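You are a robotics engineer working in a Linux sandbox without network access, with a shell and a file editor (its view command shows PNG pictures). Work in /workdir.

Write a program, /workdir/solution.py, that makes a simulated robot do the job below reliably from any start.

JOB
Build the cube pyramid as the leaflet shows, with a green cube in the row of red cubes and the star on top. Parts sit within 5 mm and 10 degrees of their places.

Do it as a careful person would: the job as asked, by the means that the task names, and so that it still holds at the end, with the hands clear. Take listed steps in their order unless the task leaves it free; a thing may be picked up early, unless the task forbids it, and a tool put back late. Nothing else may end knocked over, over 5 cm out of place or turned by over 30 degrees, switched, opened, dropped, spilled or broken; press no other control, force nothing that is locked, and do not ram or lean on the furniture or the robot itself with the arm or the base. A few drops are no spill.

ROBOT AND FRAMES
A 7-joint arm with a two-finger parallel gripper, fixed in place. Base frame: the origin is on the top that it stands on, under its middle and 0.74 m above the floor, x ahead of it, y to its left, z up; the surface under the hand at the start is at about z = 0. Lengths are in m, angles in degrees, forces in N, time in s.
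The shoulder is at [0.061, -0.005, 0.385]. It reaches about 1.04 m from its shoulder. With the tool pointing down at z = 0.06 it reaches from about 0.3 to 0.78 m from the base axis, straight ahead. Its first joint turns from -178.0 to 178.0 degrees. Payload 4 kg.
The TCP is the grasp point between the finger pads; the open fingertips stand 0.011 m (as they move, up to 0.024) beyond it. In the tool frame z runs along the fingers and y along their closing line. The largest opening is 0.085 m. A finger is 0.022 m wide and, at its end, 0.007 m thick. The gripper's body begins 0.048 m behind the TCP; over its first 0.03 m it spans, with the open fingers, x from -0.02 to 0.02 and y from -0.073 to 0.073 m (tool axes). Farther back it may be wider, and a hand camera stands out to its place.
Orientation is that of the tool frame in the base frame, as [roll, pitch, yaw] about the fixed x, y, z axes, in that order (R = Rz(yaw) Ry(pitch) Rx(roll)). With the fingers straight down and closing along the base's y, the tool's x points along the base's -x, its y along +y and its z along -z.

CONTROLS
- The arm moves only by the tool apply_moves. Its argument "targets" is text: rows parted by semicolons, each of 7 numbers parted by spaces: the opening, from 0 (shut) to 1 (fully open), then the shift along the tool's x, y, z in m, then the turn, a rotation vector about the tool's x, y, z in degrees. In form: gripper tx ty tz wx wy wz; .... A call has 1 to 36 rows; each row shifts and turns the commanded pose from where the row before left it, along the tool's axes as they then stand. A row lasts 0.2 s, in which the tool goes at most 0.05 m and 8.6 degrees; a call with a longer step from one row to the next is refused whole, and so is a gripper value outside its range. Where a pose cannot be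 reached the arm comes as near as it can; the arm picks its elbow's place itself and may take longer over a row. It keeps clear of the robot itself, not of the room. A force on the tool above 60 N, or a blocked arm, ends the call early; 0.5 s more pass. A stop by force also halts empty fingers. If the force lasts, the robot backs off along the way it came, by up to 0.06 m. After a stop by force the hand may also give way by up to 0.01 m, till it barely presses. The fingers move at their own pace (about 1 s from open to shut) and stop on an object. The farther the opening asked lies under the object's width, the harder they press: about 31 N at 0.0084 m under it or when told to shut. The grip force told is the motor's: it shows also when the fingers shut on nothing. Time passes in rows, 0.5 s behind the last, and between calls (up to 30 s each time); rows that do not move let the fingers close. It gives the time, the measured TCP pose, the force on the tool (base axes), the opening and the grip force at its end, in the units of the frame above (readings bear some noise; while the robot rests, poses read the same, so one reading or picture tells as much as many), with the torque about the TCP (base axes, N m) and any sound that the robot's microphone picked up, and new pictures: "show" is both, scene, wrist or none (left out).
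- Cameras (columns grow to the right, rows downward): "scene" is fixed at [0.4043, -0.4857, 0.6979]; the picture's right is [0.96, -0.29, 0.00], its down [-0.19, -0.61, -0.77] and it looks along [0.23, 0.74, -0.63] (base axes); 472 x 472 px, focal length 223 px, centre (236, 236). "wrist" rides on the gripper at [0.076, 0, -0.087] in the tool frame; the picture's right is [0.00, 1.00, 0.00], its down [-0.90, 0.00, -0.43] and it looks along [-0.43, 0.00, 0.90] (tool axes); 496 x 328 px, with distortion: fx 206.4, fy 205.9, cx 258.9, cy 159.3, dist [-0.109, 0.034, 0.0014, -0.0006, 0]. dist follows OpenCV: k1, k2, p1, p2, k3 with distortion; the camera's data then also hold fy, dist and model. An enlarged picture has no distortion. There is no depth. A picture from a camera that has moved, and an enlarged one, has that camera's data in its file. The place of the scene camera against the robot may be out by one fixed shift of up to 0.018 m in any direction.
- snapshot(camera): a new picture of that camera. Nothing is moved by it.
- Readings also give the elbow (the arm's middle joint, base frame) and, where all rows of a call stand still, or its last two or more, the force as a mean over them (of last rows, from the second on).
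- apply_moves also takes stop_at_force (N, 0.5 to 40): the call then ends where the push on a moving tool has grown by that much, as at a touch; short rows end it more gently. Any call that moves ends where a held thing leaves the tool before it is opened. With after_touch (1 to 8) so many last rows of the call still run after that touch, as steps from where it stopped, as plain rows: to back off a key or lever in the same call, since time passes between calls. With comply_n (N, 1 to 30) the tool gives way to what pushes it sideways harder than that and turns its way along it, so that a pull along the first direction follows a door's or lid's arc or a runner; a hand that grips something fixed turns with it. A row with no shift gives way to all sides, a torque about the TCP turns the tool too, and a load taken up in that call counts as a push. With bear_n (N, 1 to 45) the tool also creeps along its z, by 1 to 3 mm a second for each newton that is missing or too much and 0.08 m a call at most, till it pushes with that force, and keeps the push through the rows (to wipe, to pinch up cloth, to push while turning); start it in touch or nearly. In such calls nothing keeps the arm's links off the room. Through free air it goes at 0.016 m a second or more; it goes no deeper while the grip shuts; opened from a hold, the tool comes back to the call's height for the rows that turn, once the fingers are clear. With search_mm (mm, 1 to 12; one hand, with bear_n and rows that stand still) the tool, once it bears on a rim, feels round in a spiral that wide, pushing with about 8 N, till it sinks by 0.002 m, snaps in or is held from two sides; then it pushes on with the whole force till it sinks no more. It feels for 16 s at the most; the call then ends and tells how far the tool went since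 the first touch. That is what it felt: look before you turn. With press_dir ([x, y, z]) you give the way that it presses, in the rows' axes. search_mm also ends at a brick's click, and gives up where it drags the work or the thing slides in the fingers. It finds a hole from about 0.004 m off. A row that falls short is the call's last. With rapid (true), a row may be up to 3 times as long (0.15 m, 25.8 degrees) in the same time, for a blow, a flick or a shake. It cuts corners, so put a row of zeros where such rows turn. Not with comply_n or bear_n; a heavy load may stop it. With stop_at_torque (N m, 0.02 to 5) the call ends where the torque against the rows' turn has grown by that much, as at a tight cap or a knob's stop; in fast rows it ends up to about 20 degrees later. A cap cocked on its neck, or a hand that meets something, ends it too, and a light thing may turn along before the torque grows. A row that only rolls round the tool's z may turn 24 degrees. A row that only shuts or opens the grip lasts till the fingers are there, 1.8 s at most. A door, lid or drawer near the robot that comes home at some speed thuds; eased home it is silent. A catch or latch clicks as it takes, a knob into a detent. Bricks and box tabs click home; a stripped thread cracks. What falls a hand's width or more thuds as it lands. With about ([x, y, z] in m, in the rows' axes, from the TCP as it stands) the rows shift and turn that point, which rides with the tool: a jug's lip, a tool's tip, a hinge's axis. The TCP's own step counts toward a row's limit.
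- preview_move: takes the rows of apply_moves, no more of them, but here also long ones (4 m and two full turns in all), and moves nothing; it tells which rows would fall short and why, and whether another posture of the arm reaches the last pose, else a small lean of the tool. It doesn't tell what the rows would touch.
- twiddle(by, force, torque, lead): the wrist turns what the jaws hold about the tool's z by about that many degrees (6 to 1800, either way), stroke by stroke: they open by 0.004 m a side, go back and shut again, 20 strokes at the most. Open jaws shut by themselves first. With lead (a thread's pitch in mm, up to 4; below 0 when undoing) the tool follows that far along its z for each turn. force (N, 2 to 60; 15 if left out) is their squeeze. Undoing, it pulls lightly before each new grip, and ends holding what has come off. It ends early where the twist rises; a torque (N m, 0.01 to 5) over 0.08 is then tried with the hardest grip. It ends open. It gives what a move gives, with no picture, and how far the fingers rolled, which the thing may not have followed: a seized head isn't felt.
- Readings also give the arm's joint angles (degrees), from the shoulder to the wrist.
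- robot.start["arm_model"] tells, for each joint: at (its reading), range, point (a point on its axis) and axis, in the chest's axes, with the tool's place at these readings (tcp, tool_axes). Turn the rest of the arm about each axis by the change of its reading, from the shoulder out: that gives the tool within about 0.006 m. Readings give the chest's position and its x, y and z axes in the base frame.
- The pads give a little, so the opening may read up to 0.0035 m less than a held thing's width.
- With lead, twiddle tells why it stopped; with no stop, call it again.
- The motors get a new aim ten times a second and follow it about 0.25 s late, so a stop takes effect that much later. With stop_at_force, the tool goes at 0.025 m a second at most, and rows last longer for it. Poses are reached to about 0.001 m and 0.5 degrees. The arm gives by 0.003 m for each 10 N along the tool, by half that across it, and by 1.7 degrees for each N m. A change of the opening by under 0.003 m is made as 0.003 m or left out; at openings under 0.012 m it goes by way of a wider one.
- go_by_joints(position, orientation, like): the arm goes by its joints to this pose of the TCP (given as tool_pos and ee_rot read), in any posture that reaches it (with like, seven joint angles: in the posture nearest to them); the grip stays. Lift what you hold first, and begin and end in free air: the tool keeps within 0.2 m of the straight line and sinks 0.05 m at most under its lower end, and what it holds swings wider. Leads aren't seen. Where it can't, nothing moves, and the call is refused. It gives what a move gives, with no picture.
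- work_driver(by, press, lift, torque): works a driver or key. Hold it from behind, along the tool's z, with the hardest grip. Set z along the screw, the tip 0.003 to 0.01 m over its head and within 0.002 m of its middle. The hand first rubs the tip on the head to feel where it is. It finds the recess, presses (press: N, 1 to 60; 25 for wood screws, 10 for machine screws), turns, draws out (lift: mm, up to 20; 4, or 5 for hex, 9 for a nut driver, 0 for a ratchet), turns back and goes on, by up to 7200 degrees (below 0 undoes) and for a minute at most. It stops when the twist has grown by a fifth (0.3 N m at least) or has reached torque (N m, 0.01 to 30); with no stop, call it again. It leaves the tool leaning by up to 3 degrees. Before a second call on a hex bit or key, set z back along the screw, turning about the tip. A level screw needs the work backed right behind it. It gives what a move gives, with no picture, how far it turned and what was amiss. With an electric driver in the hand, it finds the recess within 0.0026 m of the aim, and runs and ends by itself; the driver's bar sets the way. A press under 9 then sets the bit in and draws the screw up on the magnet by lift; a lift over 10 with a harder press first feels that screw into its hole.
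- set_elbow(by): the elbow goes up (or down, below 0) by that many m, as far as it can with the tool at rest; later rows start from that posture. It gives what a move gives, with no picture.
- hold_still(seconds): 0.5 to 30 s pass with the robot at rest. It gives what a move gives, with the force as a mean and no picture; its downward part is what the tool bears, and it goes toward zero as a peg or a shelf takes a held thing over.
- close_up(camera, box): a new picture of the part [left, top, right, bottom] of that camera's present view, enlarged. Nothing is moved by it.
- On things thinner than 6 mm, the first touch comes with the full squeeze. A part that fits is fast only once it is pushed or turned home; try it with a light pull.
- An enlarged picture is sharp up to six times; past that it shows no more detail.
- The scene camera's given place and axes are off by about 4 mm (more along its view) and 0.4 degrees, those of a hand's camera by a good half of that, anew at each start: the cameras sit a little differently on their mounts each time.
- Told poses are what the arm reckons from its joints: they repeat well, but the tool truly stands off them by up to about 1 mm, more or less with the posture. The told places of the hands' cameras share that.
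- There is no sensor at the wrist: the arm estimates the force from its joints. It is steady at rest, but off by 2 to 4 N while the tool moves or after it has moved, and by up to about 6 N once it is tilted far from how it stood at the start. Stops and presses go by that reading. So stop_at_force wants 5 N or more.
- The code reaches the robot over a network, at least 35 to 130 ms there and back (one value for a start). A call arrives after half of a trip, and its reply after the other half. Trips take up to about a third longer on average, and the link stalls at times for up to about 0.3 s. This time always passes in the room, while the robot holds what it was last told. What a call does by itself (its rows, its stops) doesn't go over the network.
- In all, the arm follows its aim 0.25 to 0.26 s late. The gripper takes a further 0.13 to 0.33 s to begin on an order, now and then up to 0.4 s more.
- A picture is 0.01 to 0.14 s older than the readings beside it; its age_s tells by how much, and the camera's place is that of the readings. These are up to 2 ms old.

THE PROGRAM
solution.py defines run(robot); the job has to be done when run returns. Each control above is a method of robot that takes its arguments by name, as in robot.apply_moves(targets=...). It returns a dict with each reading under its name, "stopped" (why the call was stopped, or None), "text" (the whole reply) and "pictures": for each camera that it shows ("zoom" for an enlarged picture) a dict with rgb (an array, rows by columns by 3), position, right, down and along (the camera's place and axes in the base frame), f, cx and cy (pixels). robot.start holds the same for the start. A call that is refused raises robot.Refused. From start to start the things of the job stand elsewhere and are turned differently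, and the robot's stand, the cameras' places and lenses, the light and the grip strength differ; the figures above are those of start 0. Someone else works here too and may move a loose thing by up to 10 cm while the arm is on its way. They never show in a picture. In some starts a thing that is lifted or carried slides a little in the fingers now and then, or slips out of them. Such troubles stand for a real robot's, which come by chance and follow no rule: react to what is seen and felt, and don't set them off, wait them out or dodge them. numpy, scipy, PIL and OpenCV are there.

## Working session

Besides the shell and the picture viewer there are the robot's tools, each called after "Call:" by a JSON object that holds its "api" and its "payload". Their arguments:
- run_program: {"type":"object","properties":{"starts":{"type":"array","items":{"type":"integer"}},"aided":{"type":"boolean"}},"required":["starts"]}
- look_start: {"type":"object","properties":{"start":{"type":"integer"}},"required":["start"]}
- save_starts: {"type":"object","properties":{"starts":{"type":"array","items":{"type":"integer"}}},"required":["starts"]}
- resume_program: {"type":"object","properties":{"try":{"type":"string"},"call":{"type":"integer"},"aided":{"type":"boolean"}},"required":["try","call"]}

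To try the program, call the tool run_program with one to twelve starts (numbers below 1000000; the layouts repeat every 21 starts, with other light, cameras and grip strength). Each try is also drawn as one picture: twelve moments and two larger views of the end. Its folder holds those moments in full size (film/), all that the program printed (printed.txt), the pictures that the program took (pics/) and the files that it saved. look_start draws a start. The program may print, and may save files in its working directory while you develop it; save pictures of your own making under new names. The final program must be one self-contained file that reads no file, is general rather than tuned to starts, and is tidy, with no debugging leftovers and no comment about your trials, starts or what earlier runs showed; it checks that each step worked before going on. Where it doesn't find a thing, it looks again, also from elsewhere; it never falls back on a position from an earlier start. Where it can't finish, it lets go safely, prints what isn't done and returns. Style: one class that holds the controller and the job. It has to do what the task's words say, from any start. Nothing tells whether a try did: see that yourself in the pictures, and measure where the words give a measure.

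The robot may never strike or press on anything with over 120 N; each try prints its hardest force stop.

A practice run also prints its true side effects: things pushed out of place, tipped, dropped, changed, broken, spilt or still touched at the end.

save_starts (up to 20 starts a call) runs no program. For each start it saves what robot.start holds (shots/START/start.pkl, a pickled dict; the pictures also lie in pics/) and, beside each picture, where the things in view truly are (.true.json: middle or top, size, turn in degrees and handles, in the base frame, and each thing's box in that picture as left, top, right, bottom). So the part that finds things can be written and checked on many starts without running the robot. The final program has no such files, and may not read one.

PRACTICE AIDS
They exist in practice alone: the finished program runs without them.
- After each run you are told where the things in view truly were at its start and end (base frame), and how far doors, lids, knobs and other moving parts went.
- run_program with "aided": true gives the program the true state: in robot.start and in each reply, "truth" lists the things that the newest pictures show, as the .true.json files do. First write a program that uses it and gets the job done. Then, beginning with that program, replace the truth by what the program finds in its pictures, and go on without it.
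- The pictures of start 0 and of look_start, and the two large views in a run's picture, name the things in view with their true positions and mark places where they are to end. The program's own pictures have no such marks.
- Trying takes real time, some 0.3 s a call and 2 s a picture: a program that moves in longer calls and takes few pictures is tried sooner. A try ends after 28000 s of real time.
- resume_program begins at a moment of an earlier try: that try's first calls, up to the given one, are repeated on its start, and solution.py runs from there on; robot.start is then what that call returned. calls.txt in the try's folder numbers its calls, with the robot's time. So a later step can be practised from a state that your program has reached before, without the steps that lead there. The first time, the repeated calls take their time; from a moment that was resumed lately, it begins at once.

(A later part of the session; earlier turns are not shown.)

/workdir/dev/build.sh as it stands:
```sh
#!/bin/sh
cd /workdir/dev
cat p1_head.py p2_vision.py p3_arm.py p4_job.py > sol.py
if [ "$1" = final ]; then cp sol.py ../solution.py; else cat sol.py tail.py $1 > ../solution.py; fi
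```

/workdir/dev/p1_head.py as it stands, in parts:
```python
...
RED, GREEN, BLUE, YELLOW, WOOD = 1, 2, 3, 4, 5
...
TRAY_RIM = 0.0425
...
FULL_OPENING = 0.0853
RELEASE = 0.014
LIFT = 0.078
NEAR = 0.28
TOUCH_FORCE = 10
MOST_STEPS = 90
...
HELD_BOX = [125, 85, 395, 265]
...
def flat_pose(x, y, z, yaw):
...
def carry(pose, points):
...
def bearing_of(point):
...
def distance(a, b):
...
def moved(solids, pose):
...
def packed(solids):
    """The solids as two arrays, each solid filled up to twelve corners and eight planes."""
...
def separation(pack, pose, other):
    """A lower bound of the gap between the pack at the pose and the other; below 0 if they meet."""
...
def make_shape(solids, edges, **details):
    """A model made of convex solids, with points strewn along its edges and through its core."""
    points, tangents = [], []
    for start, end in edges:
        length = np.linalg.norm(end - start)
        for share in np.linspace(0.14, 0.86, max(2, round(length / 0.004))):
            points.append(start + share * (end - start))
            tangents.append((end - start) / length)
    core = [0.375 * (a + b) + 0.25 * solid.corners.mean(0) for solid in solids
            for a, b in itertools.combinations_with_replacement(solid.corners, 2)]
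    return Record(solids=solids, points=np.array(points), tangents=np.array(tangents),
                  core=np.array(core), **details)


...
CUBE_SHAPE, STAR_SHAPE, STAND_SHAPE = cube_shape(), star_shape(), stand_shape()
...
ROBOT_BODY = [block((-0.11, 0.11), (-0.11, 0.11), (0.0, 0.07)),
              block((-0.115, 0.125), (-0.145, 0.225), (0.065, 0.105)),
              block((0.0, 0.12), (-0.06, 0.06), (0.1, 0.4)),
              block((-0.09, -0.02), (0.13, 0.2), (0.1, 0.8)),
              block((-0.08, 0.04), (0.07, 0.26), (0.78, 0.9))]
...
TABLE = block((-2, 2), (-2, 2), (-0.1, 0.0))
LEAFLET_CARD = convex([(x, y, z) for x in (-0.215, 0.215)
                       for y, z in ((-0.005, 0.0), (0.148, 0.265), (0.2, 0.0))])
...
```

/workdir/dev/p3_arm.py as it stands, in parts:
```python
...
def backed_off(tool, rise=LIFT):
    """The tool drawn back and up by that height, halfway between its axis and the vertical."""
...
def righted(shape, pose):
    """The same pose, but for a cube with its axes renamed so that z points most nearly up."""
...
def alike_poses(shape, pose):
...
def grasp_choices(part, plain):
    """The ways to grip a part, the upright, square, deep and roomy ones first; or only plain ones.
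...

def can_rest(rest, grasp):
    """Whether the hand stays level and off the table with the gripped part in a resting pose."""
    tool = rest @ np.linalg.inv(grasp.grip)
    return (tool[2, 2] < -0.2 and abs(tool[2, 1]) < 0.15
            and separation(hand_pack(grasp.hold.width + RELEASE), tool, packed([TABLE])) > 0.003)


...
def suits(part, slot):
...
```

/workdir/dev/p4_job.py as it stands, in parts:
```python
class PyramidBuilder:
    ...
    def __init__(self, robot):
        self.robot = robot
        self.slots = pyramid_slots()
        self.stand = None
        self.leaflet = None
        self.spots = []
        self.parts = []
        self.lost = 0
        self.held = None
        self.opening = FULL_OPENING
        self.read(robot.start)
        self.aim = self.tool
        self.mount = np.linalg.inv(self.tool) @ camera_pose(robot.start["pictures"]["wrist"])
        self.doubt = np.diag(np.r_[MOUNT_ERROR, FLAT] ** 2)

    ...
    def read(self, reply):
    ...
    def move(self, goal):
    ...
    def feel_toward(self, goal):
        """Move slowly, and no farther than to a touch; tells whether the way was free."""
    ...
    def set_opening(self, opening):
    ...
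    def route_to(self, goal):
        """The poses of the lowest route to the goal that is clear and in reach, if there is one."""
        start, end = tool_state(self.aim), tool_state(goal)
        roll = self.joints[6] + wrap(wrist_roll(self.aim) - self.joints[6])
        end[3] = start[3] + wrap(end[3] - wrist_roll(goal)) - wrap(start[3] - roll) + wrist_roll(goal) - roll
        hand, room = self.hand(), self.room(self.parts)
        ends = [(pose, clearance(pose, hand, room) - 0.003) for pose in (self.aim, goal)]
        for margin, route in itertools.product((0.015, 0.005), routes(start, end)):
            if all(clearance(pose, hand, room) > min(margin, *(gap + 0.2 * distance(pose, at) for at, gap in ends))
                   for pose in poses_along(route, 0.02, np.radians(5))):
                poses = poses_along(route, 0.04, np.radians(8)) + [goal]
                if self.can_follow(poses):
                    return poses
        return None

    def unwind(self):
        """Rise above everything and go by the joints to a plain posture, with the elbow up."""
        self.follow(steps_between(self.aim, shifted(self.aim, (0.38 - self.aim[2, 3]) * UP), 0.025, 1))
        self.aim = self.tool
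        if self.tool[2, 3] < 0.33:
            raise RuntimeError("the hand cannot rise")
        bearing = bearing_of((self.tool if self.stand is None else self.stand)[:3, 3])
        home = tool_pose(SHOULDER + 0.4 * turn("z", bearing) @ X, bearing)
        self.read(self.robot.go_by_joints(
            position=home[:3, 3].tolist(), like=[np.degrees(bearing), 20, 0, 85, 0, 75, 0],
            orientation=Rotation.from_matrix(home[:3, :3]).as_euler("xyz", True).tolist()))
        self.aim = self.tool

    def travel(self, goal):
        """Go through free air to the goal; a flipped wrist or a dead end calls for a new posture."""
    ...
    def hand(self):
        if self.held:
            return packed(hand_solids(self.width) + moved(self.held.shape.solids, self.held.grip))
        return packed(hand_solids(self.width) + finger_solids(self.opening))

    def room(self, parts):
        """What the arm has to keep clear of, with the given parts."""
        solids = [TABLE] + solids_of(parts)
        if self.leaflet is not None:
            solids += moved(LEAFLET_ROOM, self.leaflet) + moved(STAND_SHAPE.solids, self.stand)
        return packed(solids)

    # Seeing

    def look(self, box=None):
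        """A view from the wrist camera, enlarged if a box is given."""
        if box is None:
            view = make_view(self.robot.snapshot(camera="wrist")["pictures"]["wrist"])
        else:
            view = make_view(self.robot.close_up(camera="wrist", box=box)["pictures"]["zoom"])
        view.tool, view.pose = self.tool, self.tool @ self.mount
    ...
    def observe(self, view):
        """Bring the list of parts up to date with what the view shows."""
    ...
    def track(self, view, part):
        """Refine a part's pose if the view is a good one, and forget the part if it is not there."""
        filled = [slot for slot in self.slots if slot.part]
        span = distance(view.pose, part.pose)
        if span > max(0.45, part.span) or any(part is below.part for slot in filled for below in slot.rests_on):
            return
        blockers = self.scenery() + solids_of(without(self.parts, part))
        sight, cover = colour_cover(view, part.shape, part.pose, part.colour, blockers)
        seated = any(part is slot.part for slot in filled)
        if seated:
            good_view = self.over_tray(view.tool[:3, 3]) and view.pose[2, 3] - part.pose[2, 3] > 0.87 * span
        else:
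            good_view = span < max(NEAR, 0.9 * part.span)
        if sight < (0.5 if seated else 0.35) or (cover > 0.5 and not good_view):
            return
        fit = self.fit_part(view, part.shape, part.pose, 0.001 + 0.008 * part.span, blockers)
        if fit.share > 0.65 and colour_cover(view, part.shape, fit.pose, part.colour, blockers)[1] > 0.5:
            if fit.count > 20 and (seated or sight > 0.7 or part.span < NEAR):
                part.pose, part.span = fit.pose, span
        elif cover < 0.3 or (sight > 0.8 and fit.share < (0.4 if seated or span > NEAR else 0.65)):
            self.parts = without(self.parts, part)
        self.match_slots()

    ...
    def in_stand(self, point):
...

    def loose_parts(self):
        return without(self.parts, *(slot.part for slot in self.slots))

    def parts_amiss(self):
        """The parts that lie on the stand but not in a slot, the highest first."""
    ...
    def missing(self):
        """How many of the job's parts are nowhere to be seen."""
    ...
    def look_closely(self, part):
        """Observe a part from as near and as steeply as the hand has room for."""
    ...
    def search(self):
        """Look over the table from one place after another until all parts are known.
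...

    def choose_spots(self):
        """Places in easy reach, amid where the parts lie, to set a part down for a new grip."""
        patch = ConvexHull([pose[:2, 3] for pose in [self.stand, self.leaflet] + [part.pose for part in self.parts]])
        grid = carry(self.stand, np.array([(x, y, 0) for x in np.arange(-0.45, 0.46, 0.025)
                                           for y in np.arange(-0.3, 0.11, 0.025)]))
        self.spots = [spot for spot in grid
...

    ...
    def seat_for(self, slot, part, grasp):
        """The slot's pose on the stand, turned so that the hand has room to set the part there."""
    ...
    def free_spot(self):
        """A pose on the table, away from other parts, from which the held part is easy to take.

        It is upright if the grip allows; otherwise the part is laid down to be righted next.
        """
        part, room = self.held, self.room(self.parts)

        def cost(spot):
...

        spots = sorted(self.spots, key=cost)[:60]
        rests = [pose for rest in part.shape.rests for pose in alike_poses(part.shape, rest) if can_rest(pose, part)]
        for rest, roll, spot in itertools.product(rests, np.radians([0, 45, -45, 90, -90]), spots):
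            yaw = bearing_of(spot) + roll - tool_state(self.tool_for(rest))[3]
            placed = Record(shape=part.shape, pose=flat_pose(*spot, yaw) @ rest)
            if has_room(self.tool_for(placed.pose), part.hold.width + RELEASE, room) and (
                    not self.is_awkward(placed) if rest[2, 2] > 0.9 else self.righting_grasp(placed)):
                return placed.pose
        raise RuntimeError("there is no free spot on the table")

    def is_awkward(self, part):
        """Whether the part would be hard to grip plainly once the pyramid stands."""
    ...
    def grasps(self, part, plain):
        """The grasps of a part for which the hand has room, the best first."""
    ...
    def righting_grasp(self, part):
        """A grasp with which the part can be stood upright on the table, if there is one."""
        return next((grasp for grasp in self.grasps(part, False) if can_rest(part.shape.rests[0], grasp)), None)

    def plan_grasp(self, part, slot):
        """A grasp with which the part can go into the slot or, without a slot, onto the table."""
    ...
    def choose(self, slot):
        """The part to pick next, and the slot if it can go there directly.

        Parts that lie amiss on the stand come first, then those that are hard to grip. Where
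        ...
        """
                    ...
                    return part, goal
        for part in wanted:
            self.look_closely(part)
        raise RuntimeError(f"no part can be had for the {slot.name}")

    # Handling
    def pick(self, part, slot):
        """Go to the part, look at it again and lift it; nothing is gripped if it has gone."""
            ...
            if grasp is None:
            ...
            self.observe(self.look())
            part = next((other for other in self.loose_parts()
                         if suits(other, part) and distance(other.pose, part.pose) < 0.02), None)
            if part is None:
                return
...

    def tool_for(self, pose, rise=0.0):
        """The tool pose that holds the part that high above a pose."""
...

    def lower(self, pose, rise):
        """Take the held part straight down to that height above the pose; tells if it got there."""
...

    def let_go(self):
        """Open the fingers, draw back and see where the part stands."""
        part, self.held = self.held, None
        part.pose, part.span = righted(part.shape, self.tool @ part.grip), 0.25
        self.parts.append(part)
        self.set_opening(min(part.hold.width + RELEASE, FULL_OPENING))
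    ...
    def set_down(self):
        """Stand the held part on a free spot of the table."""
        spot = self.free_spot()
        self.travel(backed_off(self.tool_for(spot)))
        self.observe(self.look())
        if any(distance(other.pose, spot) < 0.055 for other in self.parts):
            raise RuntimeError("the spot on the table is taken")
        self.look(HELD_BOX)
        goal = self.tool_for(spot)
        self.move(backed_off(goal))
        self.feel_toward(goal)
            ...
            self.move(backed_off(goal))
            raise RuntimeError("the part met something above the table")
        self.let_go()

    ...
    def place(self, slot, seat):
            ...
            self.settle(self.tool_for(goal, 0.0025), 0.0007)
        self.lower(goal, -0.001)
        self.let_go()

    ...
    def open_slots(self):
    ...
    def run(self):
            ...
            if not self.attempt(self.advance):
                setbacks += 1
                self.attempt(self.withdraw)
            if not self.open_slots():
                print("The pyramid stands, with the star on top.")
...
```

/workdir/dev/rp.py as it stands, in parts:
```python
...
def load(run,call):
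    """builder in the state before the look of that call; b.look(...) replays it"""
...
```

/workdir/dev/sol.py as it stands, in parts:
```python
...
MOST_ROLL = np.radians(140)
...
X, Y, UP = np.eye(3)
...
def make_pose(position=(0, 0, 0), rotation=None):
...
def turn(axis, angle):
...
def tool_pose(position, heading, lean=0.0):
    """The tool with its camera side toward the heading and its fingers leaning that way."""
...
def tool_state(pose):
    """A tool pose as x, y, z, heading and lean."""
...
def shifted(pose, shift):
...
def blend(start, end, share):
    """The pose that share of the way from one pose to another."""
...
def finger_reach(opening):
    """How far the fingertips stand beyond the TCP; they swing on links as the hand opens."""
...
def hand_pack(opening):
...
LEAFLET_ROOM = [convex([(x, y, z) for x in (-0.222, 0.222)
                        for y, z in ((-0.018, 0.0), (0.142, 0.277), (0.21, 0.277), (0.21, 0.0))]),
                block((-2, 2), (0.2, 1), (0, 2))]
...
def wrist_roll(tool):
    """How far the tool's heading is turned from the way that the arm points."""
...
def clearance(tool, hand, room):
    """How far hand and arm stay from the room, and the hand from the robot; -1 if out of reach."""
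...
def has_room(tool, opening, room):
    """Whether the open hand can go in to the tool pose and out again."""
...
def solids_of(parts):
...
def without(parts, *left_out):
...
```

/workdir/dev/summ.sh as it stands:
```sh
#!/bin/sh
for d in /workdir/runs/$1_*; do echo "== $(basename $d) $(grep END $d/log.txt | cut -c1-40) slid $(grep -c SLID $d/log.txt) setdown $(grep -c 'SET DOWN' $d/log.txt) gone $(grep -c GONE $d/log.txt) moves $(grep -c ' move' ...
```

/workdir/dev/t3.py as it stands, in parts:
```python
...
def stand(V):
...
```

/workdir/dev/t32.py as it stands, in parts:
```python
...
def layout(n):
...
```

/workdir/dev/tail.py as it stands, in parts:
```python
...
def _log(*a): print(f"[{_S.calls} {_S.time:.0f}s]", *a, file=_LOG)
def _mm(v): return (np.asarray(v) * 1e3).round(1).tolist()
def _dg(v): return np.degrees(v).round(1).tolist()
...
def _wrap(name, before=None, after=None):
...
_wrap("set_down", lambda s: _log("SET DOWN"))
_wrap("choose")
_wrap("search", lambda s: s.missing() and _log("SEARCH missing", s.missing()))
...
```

```bash
cd /workdir/dev; cat t32.py; echo ------; cat t36.py; echo -----; ls /workdir/runs | cut -d_ -f1 | uniq -c | tail -8; nproc
```

```text
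from rp import *
import json,time
from multiprocessing import Pool
def layout(n):
    d=sorted(glob.glob(f'/workdir/runs/01[56]_start{n}'))
    run=d[-1].split('/')[-1] if d else None
    if n==0:
        run=sorted(x for x in glob.glob('/workdir/runs/0*_start0/states.pkl'))[-1].split('/')[-2]
    S=states(run)
    st=[s for s in S if len(s['parts'])>=15][0]
    b=load(run,st['call']); return b
def job(n):
    b=layout(n); rng=np.random.default_rng(n); parts=b.parts; out=[]
    for p in parts:
        for k in range(9):
            if k==0: pose=p.pose
            else:
                a,r=rng.uniform(0,7),rng.uniform(.04,.1)
                pose=flat_pose(p.pose[0,3]+r*np.cos(a),p.pose[1,3]+r*np.sin(a),p.pose[2,3],yaw_of(p.pose)+rng.uniform(-.8,.8))
            q=Record(colour=p.colour,shape=p.shape,pose=pose,span=.2)
            b.parts=[q]
            fixed=packed(ROBOT_BODY[:1]+moved([LEAFLET_CARD],b.leaflet)+moved(STAND_SHAPE.solids,b.stand)+moved(LEAFLET_ROOM[1:],b.leaflet))
            if k and separation(packed(q.shape.solids),pose,fixed)<0.01: continue
            t=time.time(); g=b.plan_grasp(q,None)
            out.append((n,k,p.shape is STAR_SHAPE,pose[:3,3],carry(np.linalg.inv(b.leaflet),pose[:3,3]),b.in_stand(pose[:3,3]),g is not None,time.time()-t,np.degrees(yaw_of(pose))))
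    return out
if __name__=='__main__':
    res=sum(Pool(4).map(job,range(21)),[])
    print(len(res),'fail',sum(not r[6] for r in res),'time',max(r[7] for r in res))
    for r in res:
        if not r[6]: print(r[0],r[1],'star' if r[2] else '',r[3][:2].round(3),'r',round(np.linalg.norm(r[3][:2]-SHOULDER[:2]),2),'leaf',r[4][:2].round(3),'stand',r[5][:2].round(3),round(r[8]))
------
from rp import *
import time
b=load('018_start2',362); b.choose_spots(); print(len(b.spots))
star=[p for p in b.parts if p.shape is STAR_SHAPE][0]
def chain(b,star,verbose=False):
    steps=[]
    for i in range(4):
        t=time.time()
        if b.plan_grasp(star,b.slots[-1]): return steps+['ok']
        g=b.plan_grasp(star,None)
        if g is None: return steps+['NOGRASP']
        b.parts=without(b.parts,star); b.held=star; star.grip=g.grip; star.hold=g.hold; b.aim=b.tool=backed_off(g.tool); b.width=g.hold.width
        try: pose=b.free_spot()
        except RuntimeError: b.held=None; b.parts.append(star); return steps+[f'NOSPOT lean {np.degrees(tool_state(g.tool)[4]):.0f}']
        tl=b.tool_for(pose)
        steps.append(f"pick roll {np.degrees(wrist_roll(g.tool)):.0f} lean {np.degrees(tool_state(g.tool)[4]):.0f} w {g.hold.width*1e3:.0f} -> {pose[:2,3].round(2)} up {pose[2,2]:.1f} roll {np.degrees(wrist_roll(tl)):.0f} lean {np.degrees(tool_state(tl)[4]):.0f} {time.time()-t:.1f}s")
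        star.pose=pose; b.held=None; b.parts.append(star)
    return steps+['LOOP']
print(chain(b,star))
for rest in (1,2):
  for yaw in range(0,360,45):
    star.pose=flat_pose(.64,-.206,0,np.radians(yaw))@STAR_SHAPE.rests[rest]
    print(rest,yaw,chain(b,star))
-----
      1 013
      6 014
     10 015
     12 016
      2 017
      6 018
      3 019
      8 020
2
```

```bash
cd /workdir/dev; ./summ.sh 020 12 | head -90
```

```text
== 020_start0 [957 1597s] END real 1695 cpu 438 slid 0 setdown 3 gone 1 moves 687
[347 502s] CHAOS drop yellow star [493.5, 158.1, 263.1] in stand [32.8, 56.9, 263.1] filled 15
[349 505s] TROUBLE in follow the part slipped out of the fingers
[374 561s] UNWIND [28.5, 85.5, 94.4, 65.5, 92.1, -96.0, -53.0]
[453 717s] TROUBLE in place the star does not go into its place
[525 845s] TROUBLE in place the star does not go into its place
[601 975s] TROUBLE in place the star does not go into its place
[659 1081s] TROUBLE in place the star does not go into its place
[735 1211s] TROUBLE in place the star does not go into its place
[808 1336s] TROUBLE in place the star does not go into its place
[876 1457s] TROUBLE in place the star does not go into its place
[947 1580s] TROUBLE in place the star does not go into its place
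== 020_start1 [369 509s] END real 378 cpu 26 slid 0 setdown 0 gone 1 moves 235
[73 102s] CHAOS drop red  [217.5, 264.0, 91.3] in stand [-242.4, 14.6, 91.3] filled 2
[75 104s] TROUBLE in follow the part slipped out of the fingers
[331 461s] TROUBLE in pick the grip failed
[340 473s] CHAOS drop yellow star [525.1, 171.2, 190.5] in stand [64.7, -78.5, 190.5] filled 15
[342 476s] TROUBLE in follow the part slipped out of the fingers
== 020_start3 [378 529s] END real 404 cpu 38 slid 0 setdown 0 gone 3 moves 233
[179 246s] CHAOS drop green  [312.2, 157.7, 72.2] in stand [-97.8, -92.4, 72.2] filled 7
[181 248s] TROUBLE in follow the part slipped out of the fingers
[212 289s] CHAOS drop green  [254.8, 262.7, 159.7] in stand [-155.3, 12.6, 159.7] filled 8
[214 292s] TROUBLE in follow the part slipped out of the fingers
[355 498s] CHAOS drop yellow star [409.8, 189.5, 280.1] in stand [-0.3, -60.6, 280.1] filled 15
[357 500s] TROUBLE in follow the part slipped out of the fingers
[363 508s] TROUBLE in pick there is no room to grip the part
[366 514s] TROUBLE in choose no part can be had for the star
[369 518s] TROUBLE in choose no part can be had for the star
[372 522s] TROUBLE in choose no part can be had for the star
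[375 526s] TROUBLE in choose no part can be had for the star
[378 529s] TROUBLE in choose no part can be had for the star
== 020_start4 [408 600s] END real 463 cpu 36 slid 0 setdown 1 gone 2 moves 254
[238 337s] CHAOS drop green  [604.4, 341.6, 122.9] in stand [195.0, 91.6, 122.9] filled 10
[240 340s] TROUBLE in follow the part slipped out of the fingers
[270 383s] CHAOS drop blue  [234.9, 364.4, 122.8] in stand [-174.4, 114.8, 122.8] filled 11
[272 386s] TROUBLE in follow the part slipped out of the fingers
[357 513s] CHAOS drop yellow star [409.5, 209.4, 281.4] in stand [0.0, -40.4, 281.4] filled 15
[359 515s] TROUBLE in follow the part slipped out of the fingers
== 020_start5 [438 628s] END real 450 cpu 29 slid 4 setdown 3 gone 2 moves 266
[314 438s] CHAOS drop red  [412.7, 180.9, 207.9] in stand [52.8, -69.2, 207.9] filled 12
[316 441s] TROUBLE in follow the part slipped out of the fingers
[418 606s] CHAOS drop yellow star [400.6, 115.7, 69.7] in stand [40.5, -134.4, 69.7] filled 15
== 020_start6 [344 474s] END real 378 cpu 28 slid 4 setdown 0 gone 3 moves 220
== 020_start7 [390 538s] END real 429 cpu 26 slid 5 setdown 0 gone 0 moves 252
[120 168s] CHAOS drop green  [701.3, 256.3, 90.2] in stand [191.3, 6.3, 90.2] filled 4
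[122 171s] TROUBLE in follow the part slipped out of the fingers
[153 213s] CHAOS drop green  [335.1, 331.1, 91.6] in stand [-174.8, 81.2, 91.6] filled 5
[155 217s] TROUBLE in follow the part slipped out of the fingers
[353 499s] CHAOS drop yellow star [511.1, 249.1, 269.6] in stand [1.1, -1.0, 269.6] filled 15
== 020_start9 [379 540s] END real 410 cpu 26 slid 0 setdown 0 gone 0 moves 240
[93 135s] CHAOS drop red  [395.1, 143.9, 117.4] in stand [-14.0, -106.2, 117.4] filled 3
[95 138s] TROUBLE in follow the part slipped out of the fingers
[209 294s] CHAOS drop green  [262.6, 353.1, 111.9] in stand [-146.9, 103.6, 111.9] filled 8
[211 297s] TROUBLE in follow the part slipped out of the fingers
[351 502s] CHAOS drop yellow star [626.0, 223.5, 184.8] in stand [216.5, -26.4, 184.8] filled 15
[353 505s] TROUBLE in follow the part slipped out of the fingers
```

```bash
cd /workdir/dev; cp p1_head.py old/p1_v20.py; cp p3_arm.py old/p3_v20.py; cp p4_job.py old/p4_v20.py; cp p2_vision.py old/p2_v20.py
cat > t40.py <<'E'
from rp import *
from t32 import layout
import time,sys
from multiprocessing import Pool
def cases(n,count=14):
    b=layout(n); rng=np.random.default_rng(n)
    pyramid=[Record(colour=s.colour,shape=s.shape,pose=b.stand@s.pose,span=.2) for s in b.slots[:-1]]
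    fixed=packed(ROBOT_BODY[:1]+moved([LEAFLET_CARD],b.leaflet)+moved(STAND_SHAPE.solids,b.stand))
    out=[]
    while len(out)<count:
        shape=STAR_SHAPE if rng.random()<.8 else CUBE_SHAPE
        k=rng.integers(len(shape.rests))
        pose=b.stand@flat_pose(rng.uniform(-.25,.25),rng.uniform(-.2,.3),0,rng.uniform(0,7))@shape.rests[k]
        s=separation(packed(shape.solids),pose,fixed)
        if 0<s<.015 and carry(np.linalg.inv(b.leaflet),pose[:3,3])[1]<0.1: out.append((k,Record(colour=YELLOW,shape=shape,pose=pose,span=.2)))
    return b,pyramid,out
def job(n):
    b,pyramid,cs=cases(n); out=[]
    for i,(k,q) in enumerate(cs):
        b.parts=pyramid+[q]; t=time.time(); g=b.plan_grasp(q,None); dt=time.time()-t
        out.append((n,i,q.shape is STAR_SHAPE,k,b.in_stand(q.pose[:3,3])[:2].round(3).tolist(),carry(np.linalg.inv(b.leaflet),q.pose[:3,3])[:2].round(3).tolist(),g is not None,round(dt,1)))
    return out
if __name__=='__main__':
    res=sum(Pool(2).map(job,range(21)),[])
    pickle.dump(res,open('t40.pkl','wb'))
    print(len(res),'fail',sum(not r[6] for r in res),'time',max(r[7] for r in res))
    for r in res:
        if not r[6]: print(*r)
E
./build.sh; time python3 t40.py | head -70
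```

```text
294 fail 27 time 2.8
0 2 True 1 [0.145, 0.2] [0.128, -0.03] False 0.9
0 11 True 1 [0.118, 0.198] [0.101, -0.031] False 1.8
1 8 True 1 [-0.125, -0.0] [-0.123, -0.22] False 1.9
2 2 True 1 [-0.115, 0.157] [-0.136, -0.044] False 1.7
3 9 True 1 [-0.156, 0.299] [-0.247, 0.067] False 1.0
6 10 True 2 [0.012, -0.06] [0.018, -0.282] False 0.9
7 8 True 1 [-0.039, 0.186] [0.033, -0.037] False 1.2
8 9 False 0 [0.201, 0.275] [0.247, 0.039] False 2.3
9 1 False 0 [0.243, 0.241] [0.242, 0.022] False 1.6
9 9 True 2 [0.248, 0.25] [0.246, 0.031] False 0.3
10 5 True 1 [0.123, 0.175] [0.177, -0.045] False 0.9
10 8 True 0 [0.205, 0.289] [0.256, 0.072] False 1.2
10 12 True 1 [0.201, 0.258] [0.253, 0.04] False 0.7
11 4 True 1 [-0.16, 0.179] [-0.159, -0.042] False 1.1
11 7 True 2 [0.24, 0.253] [0.242, 0.023] False 1.9
12 11 True 1 [0.149, 0.177] [0.187, -0.042] False 1.1
13 7 True 1 [0.129, 0.185] [0.156, -0.044] False 1.4
13 8 True 2 [-0.109, 0.035] [-0.083, -0.19] False 1.6
14 4 True 2 [-0.063, 0.057] [-0.006, -0.137] False 1.0
14 11 True 2 [0.203, 0.237] [0.248, 0.061] False 1.2
15 6 True 2 [0.212, 0.26] [0.242, 0.034] False 1.0
15 10 True 1 [-0.227, 0.187] [-0.199, -0.031] False 2.0
16 0 True 2 [0.002, 0.185] [-0.0, -0.021] False 1.2
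16 1 True 1 [-0.17, 0.178] [-0.171, -0.031] False 0.9
16 4 True 2 [-0.247, -0.115] [-0.245, -0.324] False 0.5
17 7 False 0 [-0.193, 0.274] [-0.248, 0.07] False 2.8
18 10 False 0 [0.201, 0.25] [0.237, 0.041] False 1.2
real	1m17.454s
user	2m24.138s
sys	0m0.145s
```

```bash
cd /workdir/dev; cat > t41.py <<'E'
from t40 import *
def shove_choices(part, others):
    """Ways to push a part along the table, as the tool's first and last poses; those that free it most come first."""
    body, middle = packed(part.shape.solids), part.pose[:3, 3]
    corners = carry(part.pose, np.vstack([solid.corners for solid in part.shape.solids])) - middle
    gaps = {angle: [separation(body, shifted(part.pose, way * turn("z", angle) @ X), others) for way in np.arange(6) * 0.01]
            for angle in np.radians(range(0, 360, 15))}
    angles = sorted((a for a in gaps if min(gaps[a]) > gaps[a][0] - 0.002), key=lambda a: -gaps[a][-1])
    for lean, angle, roll, side in itertools.product(np.radians([0, 20, -20, 40, 60]), angles, np.radians(range(0, 360, 30)), (0, 0.015, -0.015)):
        way, across = turn("z", angle)[:, :2].T
        tip = middle + ((corners @ way).min() - 0.018) * way + side * across
        tip[2] = 0.006 + 0.011 * abs(np.sin(lean))
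        first = tool_pose(tip, angle + roll, lean) @ make_pose(-finger_reach(0) * UP)
        if abs(wrist_roll(first)) < MOST_ROLL:
            yield first, shifted(first, 0.06 * way), 0.05*way
def plan(b,part):
    others=without(b.parts,part)
    obst=packed(solids_of(others)+moved(LEAFLET_ROOM,b.leaflet)+moved(STAND_SHAPE.solids,b.stand)+ROBOT_BODY[:1])
    full,room=b.room(b.parts),b.room(others)
    for first,last,shift in shove_choices(part,obst):
        if has_room(first,0.0,full) and has_room(last,0.0,room) and clearance(blend(first,last,.5),hand_pack(0.0),room)>0.002:
            return first,last,shift
def job2(r):
    b,pyr,cs=cases(r[0]); q=cs[r[1]][1]; b.parts=pyr+[q]; txt=[]
    for i in range(3):
        t=time.time(); p=plan(b,q); dt=time.time()-t
        if p is None: txt.append(f'NONE {dt:.1f}'); break
        q.pose=shifted(q.pose,p[2]); txt.append(f'{np.degrees(tool_state(p[0])[4]):.0f} {(b.stand[:3,:3].T@p[2]*1e3)[:2].round()} {dt:.1f}s')
        if b.plan_grasp(q,None): txt.append('OK'); break
    return r[:6],txt
if __name__=='__main__':
    res=[r for r in pickle.load(open('t40.pkl','rb')) if not r[6]]
    for r in Pool(2).map(job2,res): print(*r)
E
time python3 t41.py
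```

```text
(0, 2, True, np.int64(1), [0.145, 0.2], [0.128, -0.03]) ['0 [-48. -13.] 0.2s', 'OK']
(0, 11, True, np.int64(1), [0.118, 0.198], [0.101, -0.031]) ['0 [ 48. -13.] 0.2s', 'OK']
(1, 8, True, np.int64(1), [-0.125, -0.0], [-0.123, -0.22]) ['0 [-25. -43.] 0.2s', 'OK']
(2, 2, True, np.int64(1), [-0.115, 0.157], [-0.136, -0.044]) ['0 [-43. -25.] 0.2s', 'OK']
(3, 9, True, np.int64(1), [-0.156, 0.299], [-0.247, 0.067]) ['-20 [-13.  48.] 0.6s', 'OK']
(6, 10, True, np.int64(2), [0.012, -0.06], [0.018, -0.282]) ['-20 [-43. -25.] 0.6s', 'OK']
(7, 8, True, np.int64(1), [-0.039, 0.186], [0.033, -0.037]) ['0 [ 48. -13.] 0.2s', 'OK']
(8, 9, False, np.int64(0), [0.201, 0.275], [0.247, 0.039]) ['60 [25. 43.] 0.9s', 'NONE 0.9']
(9, 1, False, np.int64(0), [0.243, 0.241], [0.242, 0.022]) ['60 [43. 25.] 0.6s', 'OK']
(9, 9, True, np.int64(2), [0.248, 0.25], [0.246, 0.031]) ['60 [35. 35.] 0.6s', '60 [35. 35.] 0.5s', 'NONE 0.2']
(10, 5, True, np.int64(1), [0.123, 0.175], [0.177, -0.045]) ['0 [ 43. -25.] 0.1s', 'OK']
(10, 8, True, np.int64(0), [0.205, 0.289], [0.256, 0.072]) ['NONE 0.6']
(10, 12, True, np.int64(1), [0.201, 0.258], [0.253, 0.04]) ['NONE 0.7']
(11, 4, True, np.int64(1), [-0.16, 0.179], [-0.159, -0.042]) ['0 [-48. -13.] 0.1s', 'OK']
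(11, 7, True, np.int64(2), [0.24, 0.253], [0.242, 0.023]) ['20 [13. 48.] 0.5s', '-20 [25. 43.] 0.7s', 'NONE 0.7']
(12, 11, True, np.int64(1), [0.149, 0.177], [0.187, -0.042]) ['0 [ 48. -13.] 0.1s', 'OK']
(13, 7, True, np.int64(1), [0.129, 0.185], [0.156, -0.044]) ['0 [-43. -25.] 0.2s', 'OK']
(13, 8, True, np.int64(2), [-0.109, 0.035], [-0.083, -0.19]) ['0 [-35. -35.] 0.2s', 'OK']
(14, 4, True, np.int64(2), [-0.063, 0.057], [-0.006, -0.137]) ['-20 [-48.  13.] 0.5s', 'OK']
(14, 11, True, np.int64(2), [0.203, 0.237], [0.248, 0.061]) ['NONE 0.9']
(15, 6, True, np.int64(2), [0.212, 0.26], [0.242, 0.034]) ['60 [25. 43.] 1.0s', '60 [25. 43.] 0.8s', 'NONE 0.4']
(15, 10, True, np.int64(1), [-0.227, 0.187], [-0.199, -0.031]) ['0 [-48. -13.] 0.2s', 'OK']
(16, 0, True, np.int64(2), [0.002, 0.185], [-0.0, -0.021]) ['0 [-50.  -0.] 0.2s', '0 [-50.  -0.] 0.1s', '0 [-50.  -0.] 0.1s']
(16, 1, True, np.int64(1), [-0.17, 0.178], [-0.171, -0.031]) ['0 [-48. -13.] 0.1s', 'OK']
(16, 4, True, np.int64(2), [-0.247, -0.115], [-0.245, -0.324]) ['NONE 0.4']
(17, 7, False, np.int64(0), [-0.193, 0.274], [-0.248, 0.07]) ['NONE 0.8']
(18, 10, False, np.int64(0), [0.201, 0.25], [0.237, 0.041]) ['NONE 0.6']
real	0m19.894s
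user	0m36.213s
sys	0m0.111s
```

```bash
cd /workdir/dev; cat > ed1.py <<'E'
import re
def sub(f,a,b,n=1):
    s=open(f).read(); assert s.count(a)==n,(f,a,s.count(a)); open(f,'w').write(s.replace(a,b))
# constants
sub('p1_head.py','''LIFT = 0.078
''','''LIFT = 0.078
SHOVE = 0.05
''')
sub('p1_head.py','''    return Record(solids=solids, points=np.array(points), tangents=np.array(tangents),
                  core=np.array(core), **details)''','''    return Record(solids=solids, corners=np.vstack([solid.corners for solid in solids]),
                  points=np.array(points), tangents=np.array(tangents), core=np.array(core), **details)''')
sub('p3_arm.py','''def can_rest(rest, grasp):
    """Whether the hand stays level and off the table with the gripped part in a resting pose."""
    tool = rest @ np.linalg.inv(grasp.grip)
    return (tool[2, 2] < -0.2 and abs(tool[2, 1]) < 0.15
            and separation(hand_pack(grasp.hold.width + RELEASE), tool, packed([TABLE])) > 0.003)
''','''def release_pose(shape, rest, grasp):
    """Where to let the gripped part go so that it comes to a resting pose, if the grip allows it.

    A hand that would have to lean far stands the part on an edge, from which it tips upright.
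    """
    tool = rest @ np.linalg.inv(grasp.grip)
    lean = tool_state(tool)[4]
    tip = np.sign(lean) * np.clip(abs(lean) - np.radians(40), 0, np.radians(28)) * (rest[2, 2] > 0.9)
    pose = tool @ make_pose(rotation=turn("y", -tip)) @ grasp.grip
    pivot = shape.corners[carry(pose, shape.corners)[:, 2].argmin()]
    pose = shifted(pose, carry(rest, pivot) - carry(pose, pivot))
    tool = pose @ np.linalg.inv(grasp.grip)
    clear = separation(hand_pack(grasp.hold.width + RELEASE), tool, packed([TABLE])) > 0.003
    return pose if clear and tool[2, 2] < -0.62 and abs(tool[2, 1]) < 0.15 else None


def free_ways(part, obstacles):
    """The level directions that lead a part away from the obstacles, the freest first."""
    body, steps = packed(part.shape.solids), np.linspace(0, SHOVE, 6)
    ways = [turn("z", angle) @ X for angle in np.radians(range(0, 360, 15))]
    gaps = np.array([[separation(body, shifted(part.pose, step * way), obstacles) for step in steps]
                     for way in ways])
    return [ways[i] for i in np.argsort(-gaps[:, -1])
            if (gaps[i] > min(gaps[i, 0], 0.01) - 0.002 + 0.15 * steps).all()]


def shove_choices(part, way):
    """Tool poses with the shut fingertips just behind a part on the table, to push it that way."""
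    behind = (part.shape.corners @ part.pose[:3, :3].T @ way).min() - 0.018
    for lean, aside, heading in itertools.product(np.radians([0, 20, -20, 40, 60]), (0, 0.012, -0.012),
                                                  np.radians(range(0, 360, 30))):
        tip = part.pose[:3, 3] + behind * way + aside * np.cross(UP, way)
        tool = tool_pose((*tip[:2], 0.006 + 0.011 * abs(np.sin(lean))), heading, lean)
        if abs(wrist_roll(tool)) < MOST_ROLL:
            yield tool @ make_pose(-finger_reach(0.0) * UP)
''')
P='p4_job.py'
sub(P,'''        self.lost = 0
''','''        self.lost = 0
        self.shaken = False
''')
sub(P,'''    def room(self, parts):
        """What the arm has to keep clear of, with the given parts."""
        solids = [TABLE] + solids_of(parts)
        if self.leaflet is not None:
            solids += moved(LEAFLET_ROOM, self.leaflet) + moved(STAND_SHAPE.solids, self.stand)
        return packed(solids)
''','''    def fixtures(self):
        if self.leaflet is None:
            return []
        return moved(LEAFLET_ROOM, self.leaflet) + moved(STAND_SHAPE.solids, self.stand)

    def room(self, parts):
        """What the arm has to keep clear of, with the given parts."""
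        return packed([TABLE] + self.fixtures() + solids_of(parts))
''')
sub(P,'''        filled = [slot for slot in self.slots if slot.part]
        span = distance(view.pose, part.pose)
        if span > max(0.45, part.span) or any(part is below.part for slot in filled for below in slot.rests_on):
            return
''','''        span = distance(view.pose, part.pose)
        if span > max(FAR, part.span) or self.is_covered(part):
            return
''')
sub(P,"seated = any(part is slot.part for slot in filled)","seated = any(part is slot.part for slot in self.slots)")
sub('p1_head.py','NEAR = 0.28\n','NEAR, FAR = 0.28, 0.45\n')
sub(P,'''    def loose_parts(self):
        return without(self.parts, *(slot.part for slot in self.slots))
''','''    def is_covered(self, part):
        return any(part is below.part for slot in self.slots if slot.part for below in slot.rests_on)

    def loose_parts(self):
        return without(self.parts, *(slot.part for slot in self.slots))

    def parts_for(self, slot):
        return [part for part in self.loose_parts() if suits(part, slot)]
''')
sub(P,'''    def choose_spots(self):''','''    def review(self):
        """Measure the pyramid's uncovered parts anew, since a mishap may have shifted them."""
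        for slot in self.slots[::-1]:
            if slot.part and not self.is_covered(slot.part):
                slot.part.span = FAR
                self.look_closely(slot.part)
        self.shaken = False

    def choose_spots(self):''')
sub(P,'''        """A pose on the table, away from other parts, from which the held part is easy to take.

        It is upright if the grip allows; otherwise the part is laid down to be righted next.
        """''','''        """Where to let the held part go, away from other parts, and the pose that it rests in then.

        It is upright and easy to take if the grip allows; otherwise it lies ready to be righted.
        """''')
sub(P,'''        rests = [pose for rest in part.shape.rests for pose in alike_poses(part.shape, rest) if can_rest(pose, part)]
        for rest, roll, spot in itertools.product(rests, np.radians([0, 45, -45, 90, -90]), spots):
            yaw = bearing_of(spot) + roll - tool_state(self.tool_for(rest))[3]
            placed = Record(shape=part.shape, pose=flat_pose(*spot, yaw) @ rest)
            if has_room(self.tool_for(placed.pose), part.hold.width + RELEASE, room) and (
                    not self.is_awkward(placed) if rest[2, 2] > 0.9 else self.righting_grasp(placed)):
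                return placed.pose
''','''        rests = [pose for rest in part.shape.rests for pose in alike_poses(part.shape, rest)]
        ways = [(release, rest) for rest in rests if (release := release_pose(part.shape, rest, part)) is not None]
        for (release, rest), roll, spot in itertools.product(ways, np.radians([0, 45, -45, 90, -90]), spots):
            place = flat_pose(*spot, bearing_of(spot) + roll - tool_state(self.tool_for(release))[3])
            placed = Record(shape=part.shape, pose=place @ rest)
            if has_room(self.tool_for(place @ release), part.hold.width + RELEASE, room) and (
                    not self.is_awkward(placed) if rest[2, 2] > 0.9 else self.righting_grasp(placed)):
                return place @ release, placed.pose
''')
sub(P,'''        return next((grasp for grasp in self.grasps(part, False) if can_rest(part.shape.rests[0], grasp)), None)
''','''        return next((grasp for grasp in self.grasps(part, False)
                     if release_pose(part.shape, part.shape.rests[0], grasp) is not None), None)
''')
sub(P,'''        """The part to pick next, and the slot if it can go there directly.
''','''        """The part to pick next, and the slot if it can go there directly; None if there is none.
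''')
sub(P,'''        for part in wanted:
            self.look_closely(part)
        raise RuntimeError(f"no part can be had for the {slot.name}")
''','''        return None

    def plan_shove(self, part):
        """The tool's first and last poses for pushing a part to where it can be gripped, if any."""
        others = without(self.parts, part)
        before, after = self.room(self.parts), self.room(others)
        for way in free_ways(part, packed(ROBOT_BODY + self.fixtures() + solids_of(others))):
            pushed = Record(shape=part.shape, pose=shifted(part.pose, SHOVE * way))
            if any(has_room(grasp.tool, grasp.opening, after) for grasp in grasp_choices(pushed, False)):
                for first in shove_choices(part, way):
                    line = [shifted(first, step * way) for step in np.linspace(0, SHOVE + 0.01, 5)]
                    if has_room(first, 0.0, before) and all(has_room(tool, 0.0, after) for tool in line):
                        return first, line[-1]
        return None
''')
sub(P,'''            part = next((other for other in self.loose_parts()
                         if suits(other, part) and distance(other.pose, part.pose) < 0.02), None)
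''','''            part = next((other for other in self.parts_for(part) if distance(other.pose, part.pose) < 0.02), None)
''')
sub(P,'''    def tool_for(self, pose, rise=0.0):''','''    def shove(self, first, last):
        """Push with shut fingers from one tool pose to the other, and see where the part is then."""
        self.opening = 0.0
        self.travel(backed_off(first))
        if self.feel_toward(first):
            self.feel_toward(last)
        self.move(backed_off(self.aim))
        self.set_opening(FULL_OPENING)
        self.observe(self.look())

    def free_up(self, slot):
        """Look closely at the parts for the slot and, if none can be gripped, push one clear."""
        for part in self.parts_for(slot):
            self.look_closely(part)
        if self.choose(slot):
            return
        plan = next(filter(None, (self.plan_shove(part) for part in self.parts_for(slot)
                                  if part.pose[2, 3] < TRAY_RIM)), None)
        if plan is None:
            raise RuntimeError(f"no part can be had for the {slot.name}")
        self.shove(*plan)

    def tool_for(self, pose, rise=0.0):''')
sub(P,'''    def let_go(self):
        """Open the fingers, draw back and see where the part stands."""
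        part, self.held = self.held, None
        part.pose, part.span = righted(part.shape, self.tool @ part.grip), 0.25
''','''    def let_go(self, pose):
        """Open the fingers, draw back and see whether the part stands at the pose."""
        part, self.held = self.held, None
        part.pose, part.span = righted(part.shape, pose), 0.25
''')
sub(P,'''        spot = self.free_spot()
        self.travel(backed_off(self.tool_for(spot)))
        self.observe(self.look())
        if any(distance(other.pose, spot) < 0.055 for other in self.parts):
            raise RuntimeError("the spot on the table is taken")
        self.look(HELD_BOX)
        goal = self.tool_for(spot)
''','''        release, rest = self.free_spot()
        self.travel(backed_off(self.tool_for(release)))
        self.observe(self.look())
        if any(distance(other.pose, rest) < 0.055 for other in self.parts):
            raise RuntimeError("the spot on the table is taken")
        self.look(HELD_BOX)
        goal = self.tool_for(release)
''')
sub(P,'''            raise RuntimeError("the part met something above the table")
        self.let_go()''','''            raise RuntimeError("the part met something above the table")
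        self.let_go(rest)''')
sub(P,'''        self.lower(goal, -0.001)
        self.let_go()''','''        self.lower(goal, -0.001)
        self.let_go(self.tool @ self.held.grip)''')
sub(P,'''        if self.held:
            ready = suits(self.held, slot) and not self.parts_amiss()
            seat = self.seat_for(slot, self.held, self.held) if ready else None
            if seat is None:
                self.set_down()
            else:
                self.place(slot, seat)
            return
        if self.missing() > self.lost or not any(suits(part, slot) for part in self.loose_parts()):
            self.search()
        slot = self.open_slots()[0] if self.open_slots() else None
        if slot:
            self.pick(*self.choose(slot))
''','''        if self.held:
            ready = suits(self.held, slot) and not self.shaken and not self.parts_amiss()
            seat = self.seat_for(slot, self.held, self.held) if ready else None
            if seat is None:
                self.set_down()
            else:
                self.place(slot, seat)
            return
        if self.missing() > self.lost or not self.parts_for(slot):
            self.search()
        if self.shaken:
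            self.review()
        for slot in self.open_slots()[:1]:
            choice = self.choose(slot)
            if choice:
                self.pick(*choice)
            else:
                self.free_up(slot)
''')
sub(P,'''                setbacks += 1
''','''                setbacks += 1
                self.shaken = True
''')
sub('tail.py','''_wrap("choose")''','''_wrap("free_up", lambda s, slot: _log("FREE UP", slot.name))
_wrap("shove", lambda s, a, b: _log("SHOVE", _mm(a[:3, 3]), _mm(b[:3, 3]), _dg(tool_state(a)[3:])))
_wrap("review", lambda s: _log("REVIEW", [_mm(s.in_stand(x.part.pose[:3, 3])[:2]) for x in s.slots if x.part and not s.is_covered(x.part)]), lambda s, o, t: _log("  reviewed", [_mm(s.in_stand(x.part.pose[:3, 3])[:2]) for x in s.slots if x.part and not s.is_covered(x.part)]))''')
E
python3 ed1.py && ./build.sh && cat > t41.py <<'E'
from t40 import *
def job2(r):
    b,pyr,cs=cases(r[0]); q=cs[r[1]][1]; b.parts=pyr+[q]
    t=time.time(); p=b.plan_shove(q); dt=time.time()-t
    if p is None: return r[:6],f'NONE {dt:.1f}'
    return r[:6],f'roll {np.degrees(wrist_roll(p[0])):.0f} lean {np.degrees(tool_state(p[0])[4]):.0f} {(b.stand[:3,:3].T@(p[1]-p[0])[:3,3]*1e3)[:2].round()} {dt:.1f}s'
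if __name__=='__main__':
    res=[r for r in pickle.load(open('t40.pkl','rb')) if not r[6]]
    for r in Pool(2).map(job2,res): print(*r)
E
time python3 t41.py; sed -i 's/try: pose=b.free_spot()/try: rel,pose=b.free_spot()/; s/tl=b.tool_for(pose)/tl=b.tool_for(rel)/' t36.py; python3 t36.py
```

```text
(0, 2, True, np.int64(1), [0.145, 0.2], [0.128, -0.03]) roll 88 lean 60 [-52. -30.] 1.0s
(0, 11, True, np.int64(1), [0.118, 0.198], [0.101, -0.031]) roll -32 lean 0 [ 58. -15.] 1.5s
(1, 8, True, np.int64(1), [-0.125, -0.0], [-0.123, -0.22]) roll 103 lean 60 [-52.  30.] 0.6s
(2, 2, True, np.int64(1), [-0.115, 0.157], [-0.136, -0.044]) roll 67 lean 20 [-52. -30.] 0.8s
(3, 9, True, np.int64(1), [-0.156, 0.299], [-0.247, 0.067]) roll -91 lean 40 [-30. -52.] 1.7s
(6, 10, True, np.int64(2), [0.012, -0.06], [0.018, -0.282]) roll -96 lean -20 [-52. -30.] 1.1s
(7, 8, True, np.int64(1), [-0.039, 0.186], [0.033, -0.037]) roll -32 lean 40 [ 52. -30.] 0.8s
(8, 9, False, np.int64(0), [0.201, 0.275], [0.247, 0.039]) NONE 3.7
(9, 1, False, np.int64(0), [0.243, 0.241], [0.242, 0.022]) NONE 3.1
(9, 9, True, np.int64(2), [0.248, 0.25], [0.246, 0.031]) NONE 1.6
(10, 5, True, np.int64(1), [0.123, 0.175], [0.177, -0.045]) roll -19 lean 20 [-52. -30.] 0.6s
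(10, 8, True, np.int64(0), [0.205, 0.289], [0.256, 0.072]) NONE 4.3
(10, 12, True, np.int64(1), [0.201, 0.258], [0.253, 0.04]) NONE 3.8
(11, 4, True, np.int64(1), [-0.16, 0.179], [-0.159, -0.042]) roll 19 lean 20 [ 52. -30.] 0.6s
(11, 7, True, np.int64(2), [0.24, 0.253], [0.242, 0.023]) roll 73 lean 40 [30. 52.] 1.7s
(12, 11, True, np.int64(1), [0.149, 0.177], [0.187, -0.042]) roll -8 lean 20 [-52. -30.] 0.7s
(13, 7, True, np.int64(1), [0.129, 0.185], [0.156, -0.044]) roll 53 lean 0 [-52. -30.] 0.9s
(13, 8, True, np.int64(2), [-0.109, 0.035], [-0.083, -0.19]) roll -55 lean -20 [-58. -16.] 0.7s
(14, 4, True, np.int64(2), [-0.063, 0.057], [-0.006, -0.137]) roll 63 lean -20 [-58.  16.] 0.6s
(14, 11, True, np.int64(2), [0.203, 0.237], [0.248, 0.061]) NONE 3.5
(15, 6, True, np.int64(2), [0.212, 0.26], [0.242, 0.034]) NONE 2.8
(15, 10, True, np.int64(1), [-0.227, 0.187], [-0.199, -0.031]) roll 75 lean 20 [-58. -15.] 1.0s
(16, 0, True, np.int64(2), [0.002, 0.185], [-0.0, -0.021]) NONE 1.3
(16, 1, True, np.int64(1), [-0.17, 0.178], [-0.171, -0.031]) roll -124 lean 0 [-58. -16.] 1.0s
(16, 4, True, np.int64(2), [-0.247, -0.115], [-0.245, -0.324]) NONE 1.0
(17, 7, False, np.int64(0), [-0.193, 0.274], [-0.248, 0.07]) NONE 10.8
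(18, 10, False, np.int64(0), [0.201, 0.25], [0.237, 0.041]) NONE 4.3
7
['pick roll 58 lean 0 w 53 -> [ 0.63 -0.2 ] up -0.3 roll 46 lean 5 14.2s', 'pick roll -130 lean 30 w 53 -> [ 0.63 -0.2 ] up 1.0 roll -70 lean -49 1.2s', 'ok']
1 0 ['pick roll -57 lean -30 w 53 -> [ 0.66 -0.24] up 1.0 roll 0 lean 49 0.1s', 'ok']
1 45 ['pick roll -25 lean 0 w 53 -> [ 0.63 -0.2 ] up -0.3 roll 44 lean 0 13.1s', 'pick roll -130 lean 30 w 53 -> [ 0.63 -0.2 ] up 1.0 roll -70 lean -49 1.2s', 'ok']
1 90 ['pick roll 19 lean 0 w 53 -> [ 0.63 -0.2 ] up -0.3 roll 44 lean 0 12.8s', 'pick roll -130 lean 30 w 53 -> [ 0.63 -0.2 ] up 1.0 roll -70 lean -49 1.2s', 'ok']
1 135 ['pick roll 64 lean 0 w 53 -> [ 0.63 -0.2 ] up -0.3 roll 44 lean 0 14.1s', 'pick roll -130 lean 30 w 53 -> [ 0.63 -0.2 ] up 1.0 roll -70 lean -49 1.2s', 'ok']
1 180 ['pick roll -87 lean 30 w 53 -> [ 0.61 -0.18] up 1.0 roll -69 lean -49 0.1s', 'ok']
1 225 ['pick roll -35 lean 30 w 53 -> [ 0.61 -0.18] up 1.0 roll -69 lean -49 0.1s', 'ok']
1 270 ['pick roll 27 lean 30 w 53 -> [ 0.59 -0.2 ] up 1.0 roll -69 lean -49 0.1s', 'ok']
1 315 ['pick roll 81 lean 30 w 53 -> [ 0.61 -0.22] up 1.0 roll -69 lean -49 0.1s', 'ok']
2 0 ['pick roll 19 lean -5 w 12 -> [ 0.64 -0.22] up 1.0 roll 64 lean 50 0.1s', 'ok']
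2 45 ['pick roll 62 lean -5 w 12 -> [ 0.64 -0.22] up 1.0 roll 64 lean 50 0.1s', 'ok']
2 90 ['pick roll -73 lean 5 w 12 -> [ 0.63 -0.2 ] up 1.0 roll -69 lean -50 0.2s', 'ok']
2 135 ['pick roll -27 lean 5 w 12 -> [ 0.63 -0.2 ] up 1.0 roll -69 lean -50 0.1s', 'ok']
2 180 ['pick roll 21 lean 5 w 12 -> [ 0.63 -0.2 ] up 1.0 roll -69 lean -50 0.1s', 'ok']
2 225 ['pick roll 67 lean 5 w 12 -> [ 0.64 -0.22] up 1.0 roll -70 lean -50 0.1s', 'ok']
2 270 ['pick roll -68 lean -5 w 12 -> [ 0.64 -0.22] up 1.0 roll 64 lean 50 0.2s', 'ok']
2 315 ['pick roll -24 lean -5 w 12 -> [ 0.64 -0.22] up 1.0 roll 64 lean 50 0.1s', 'ok']
real	0m37.015s
user	0m57.249s
sys	0m0.195s
```

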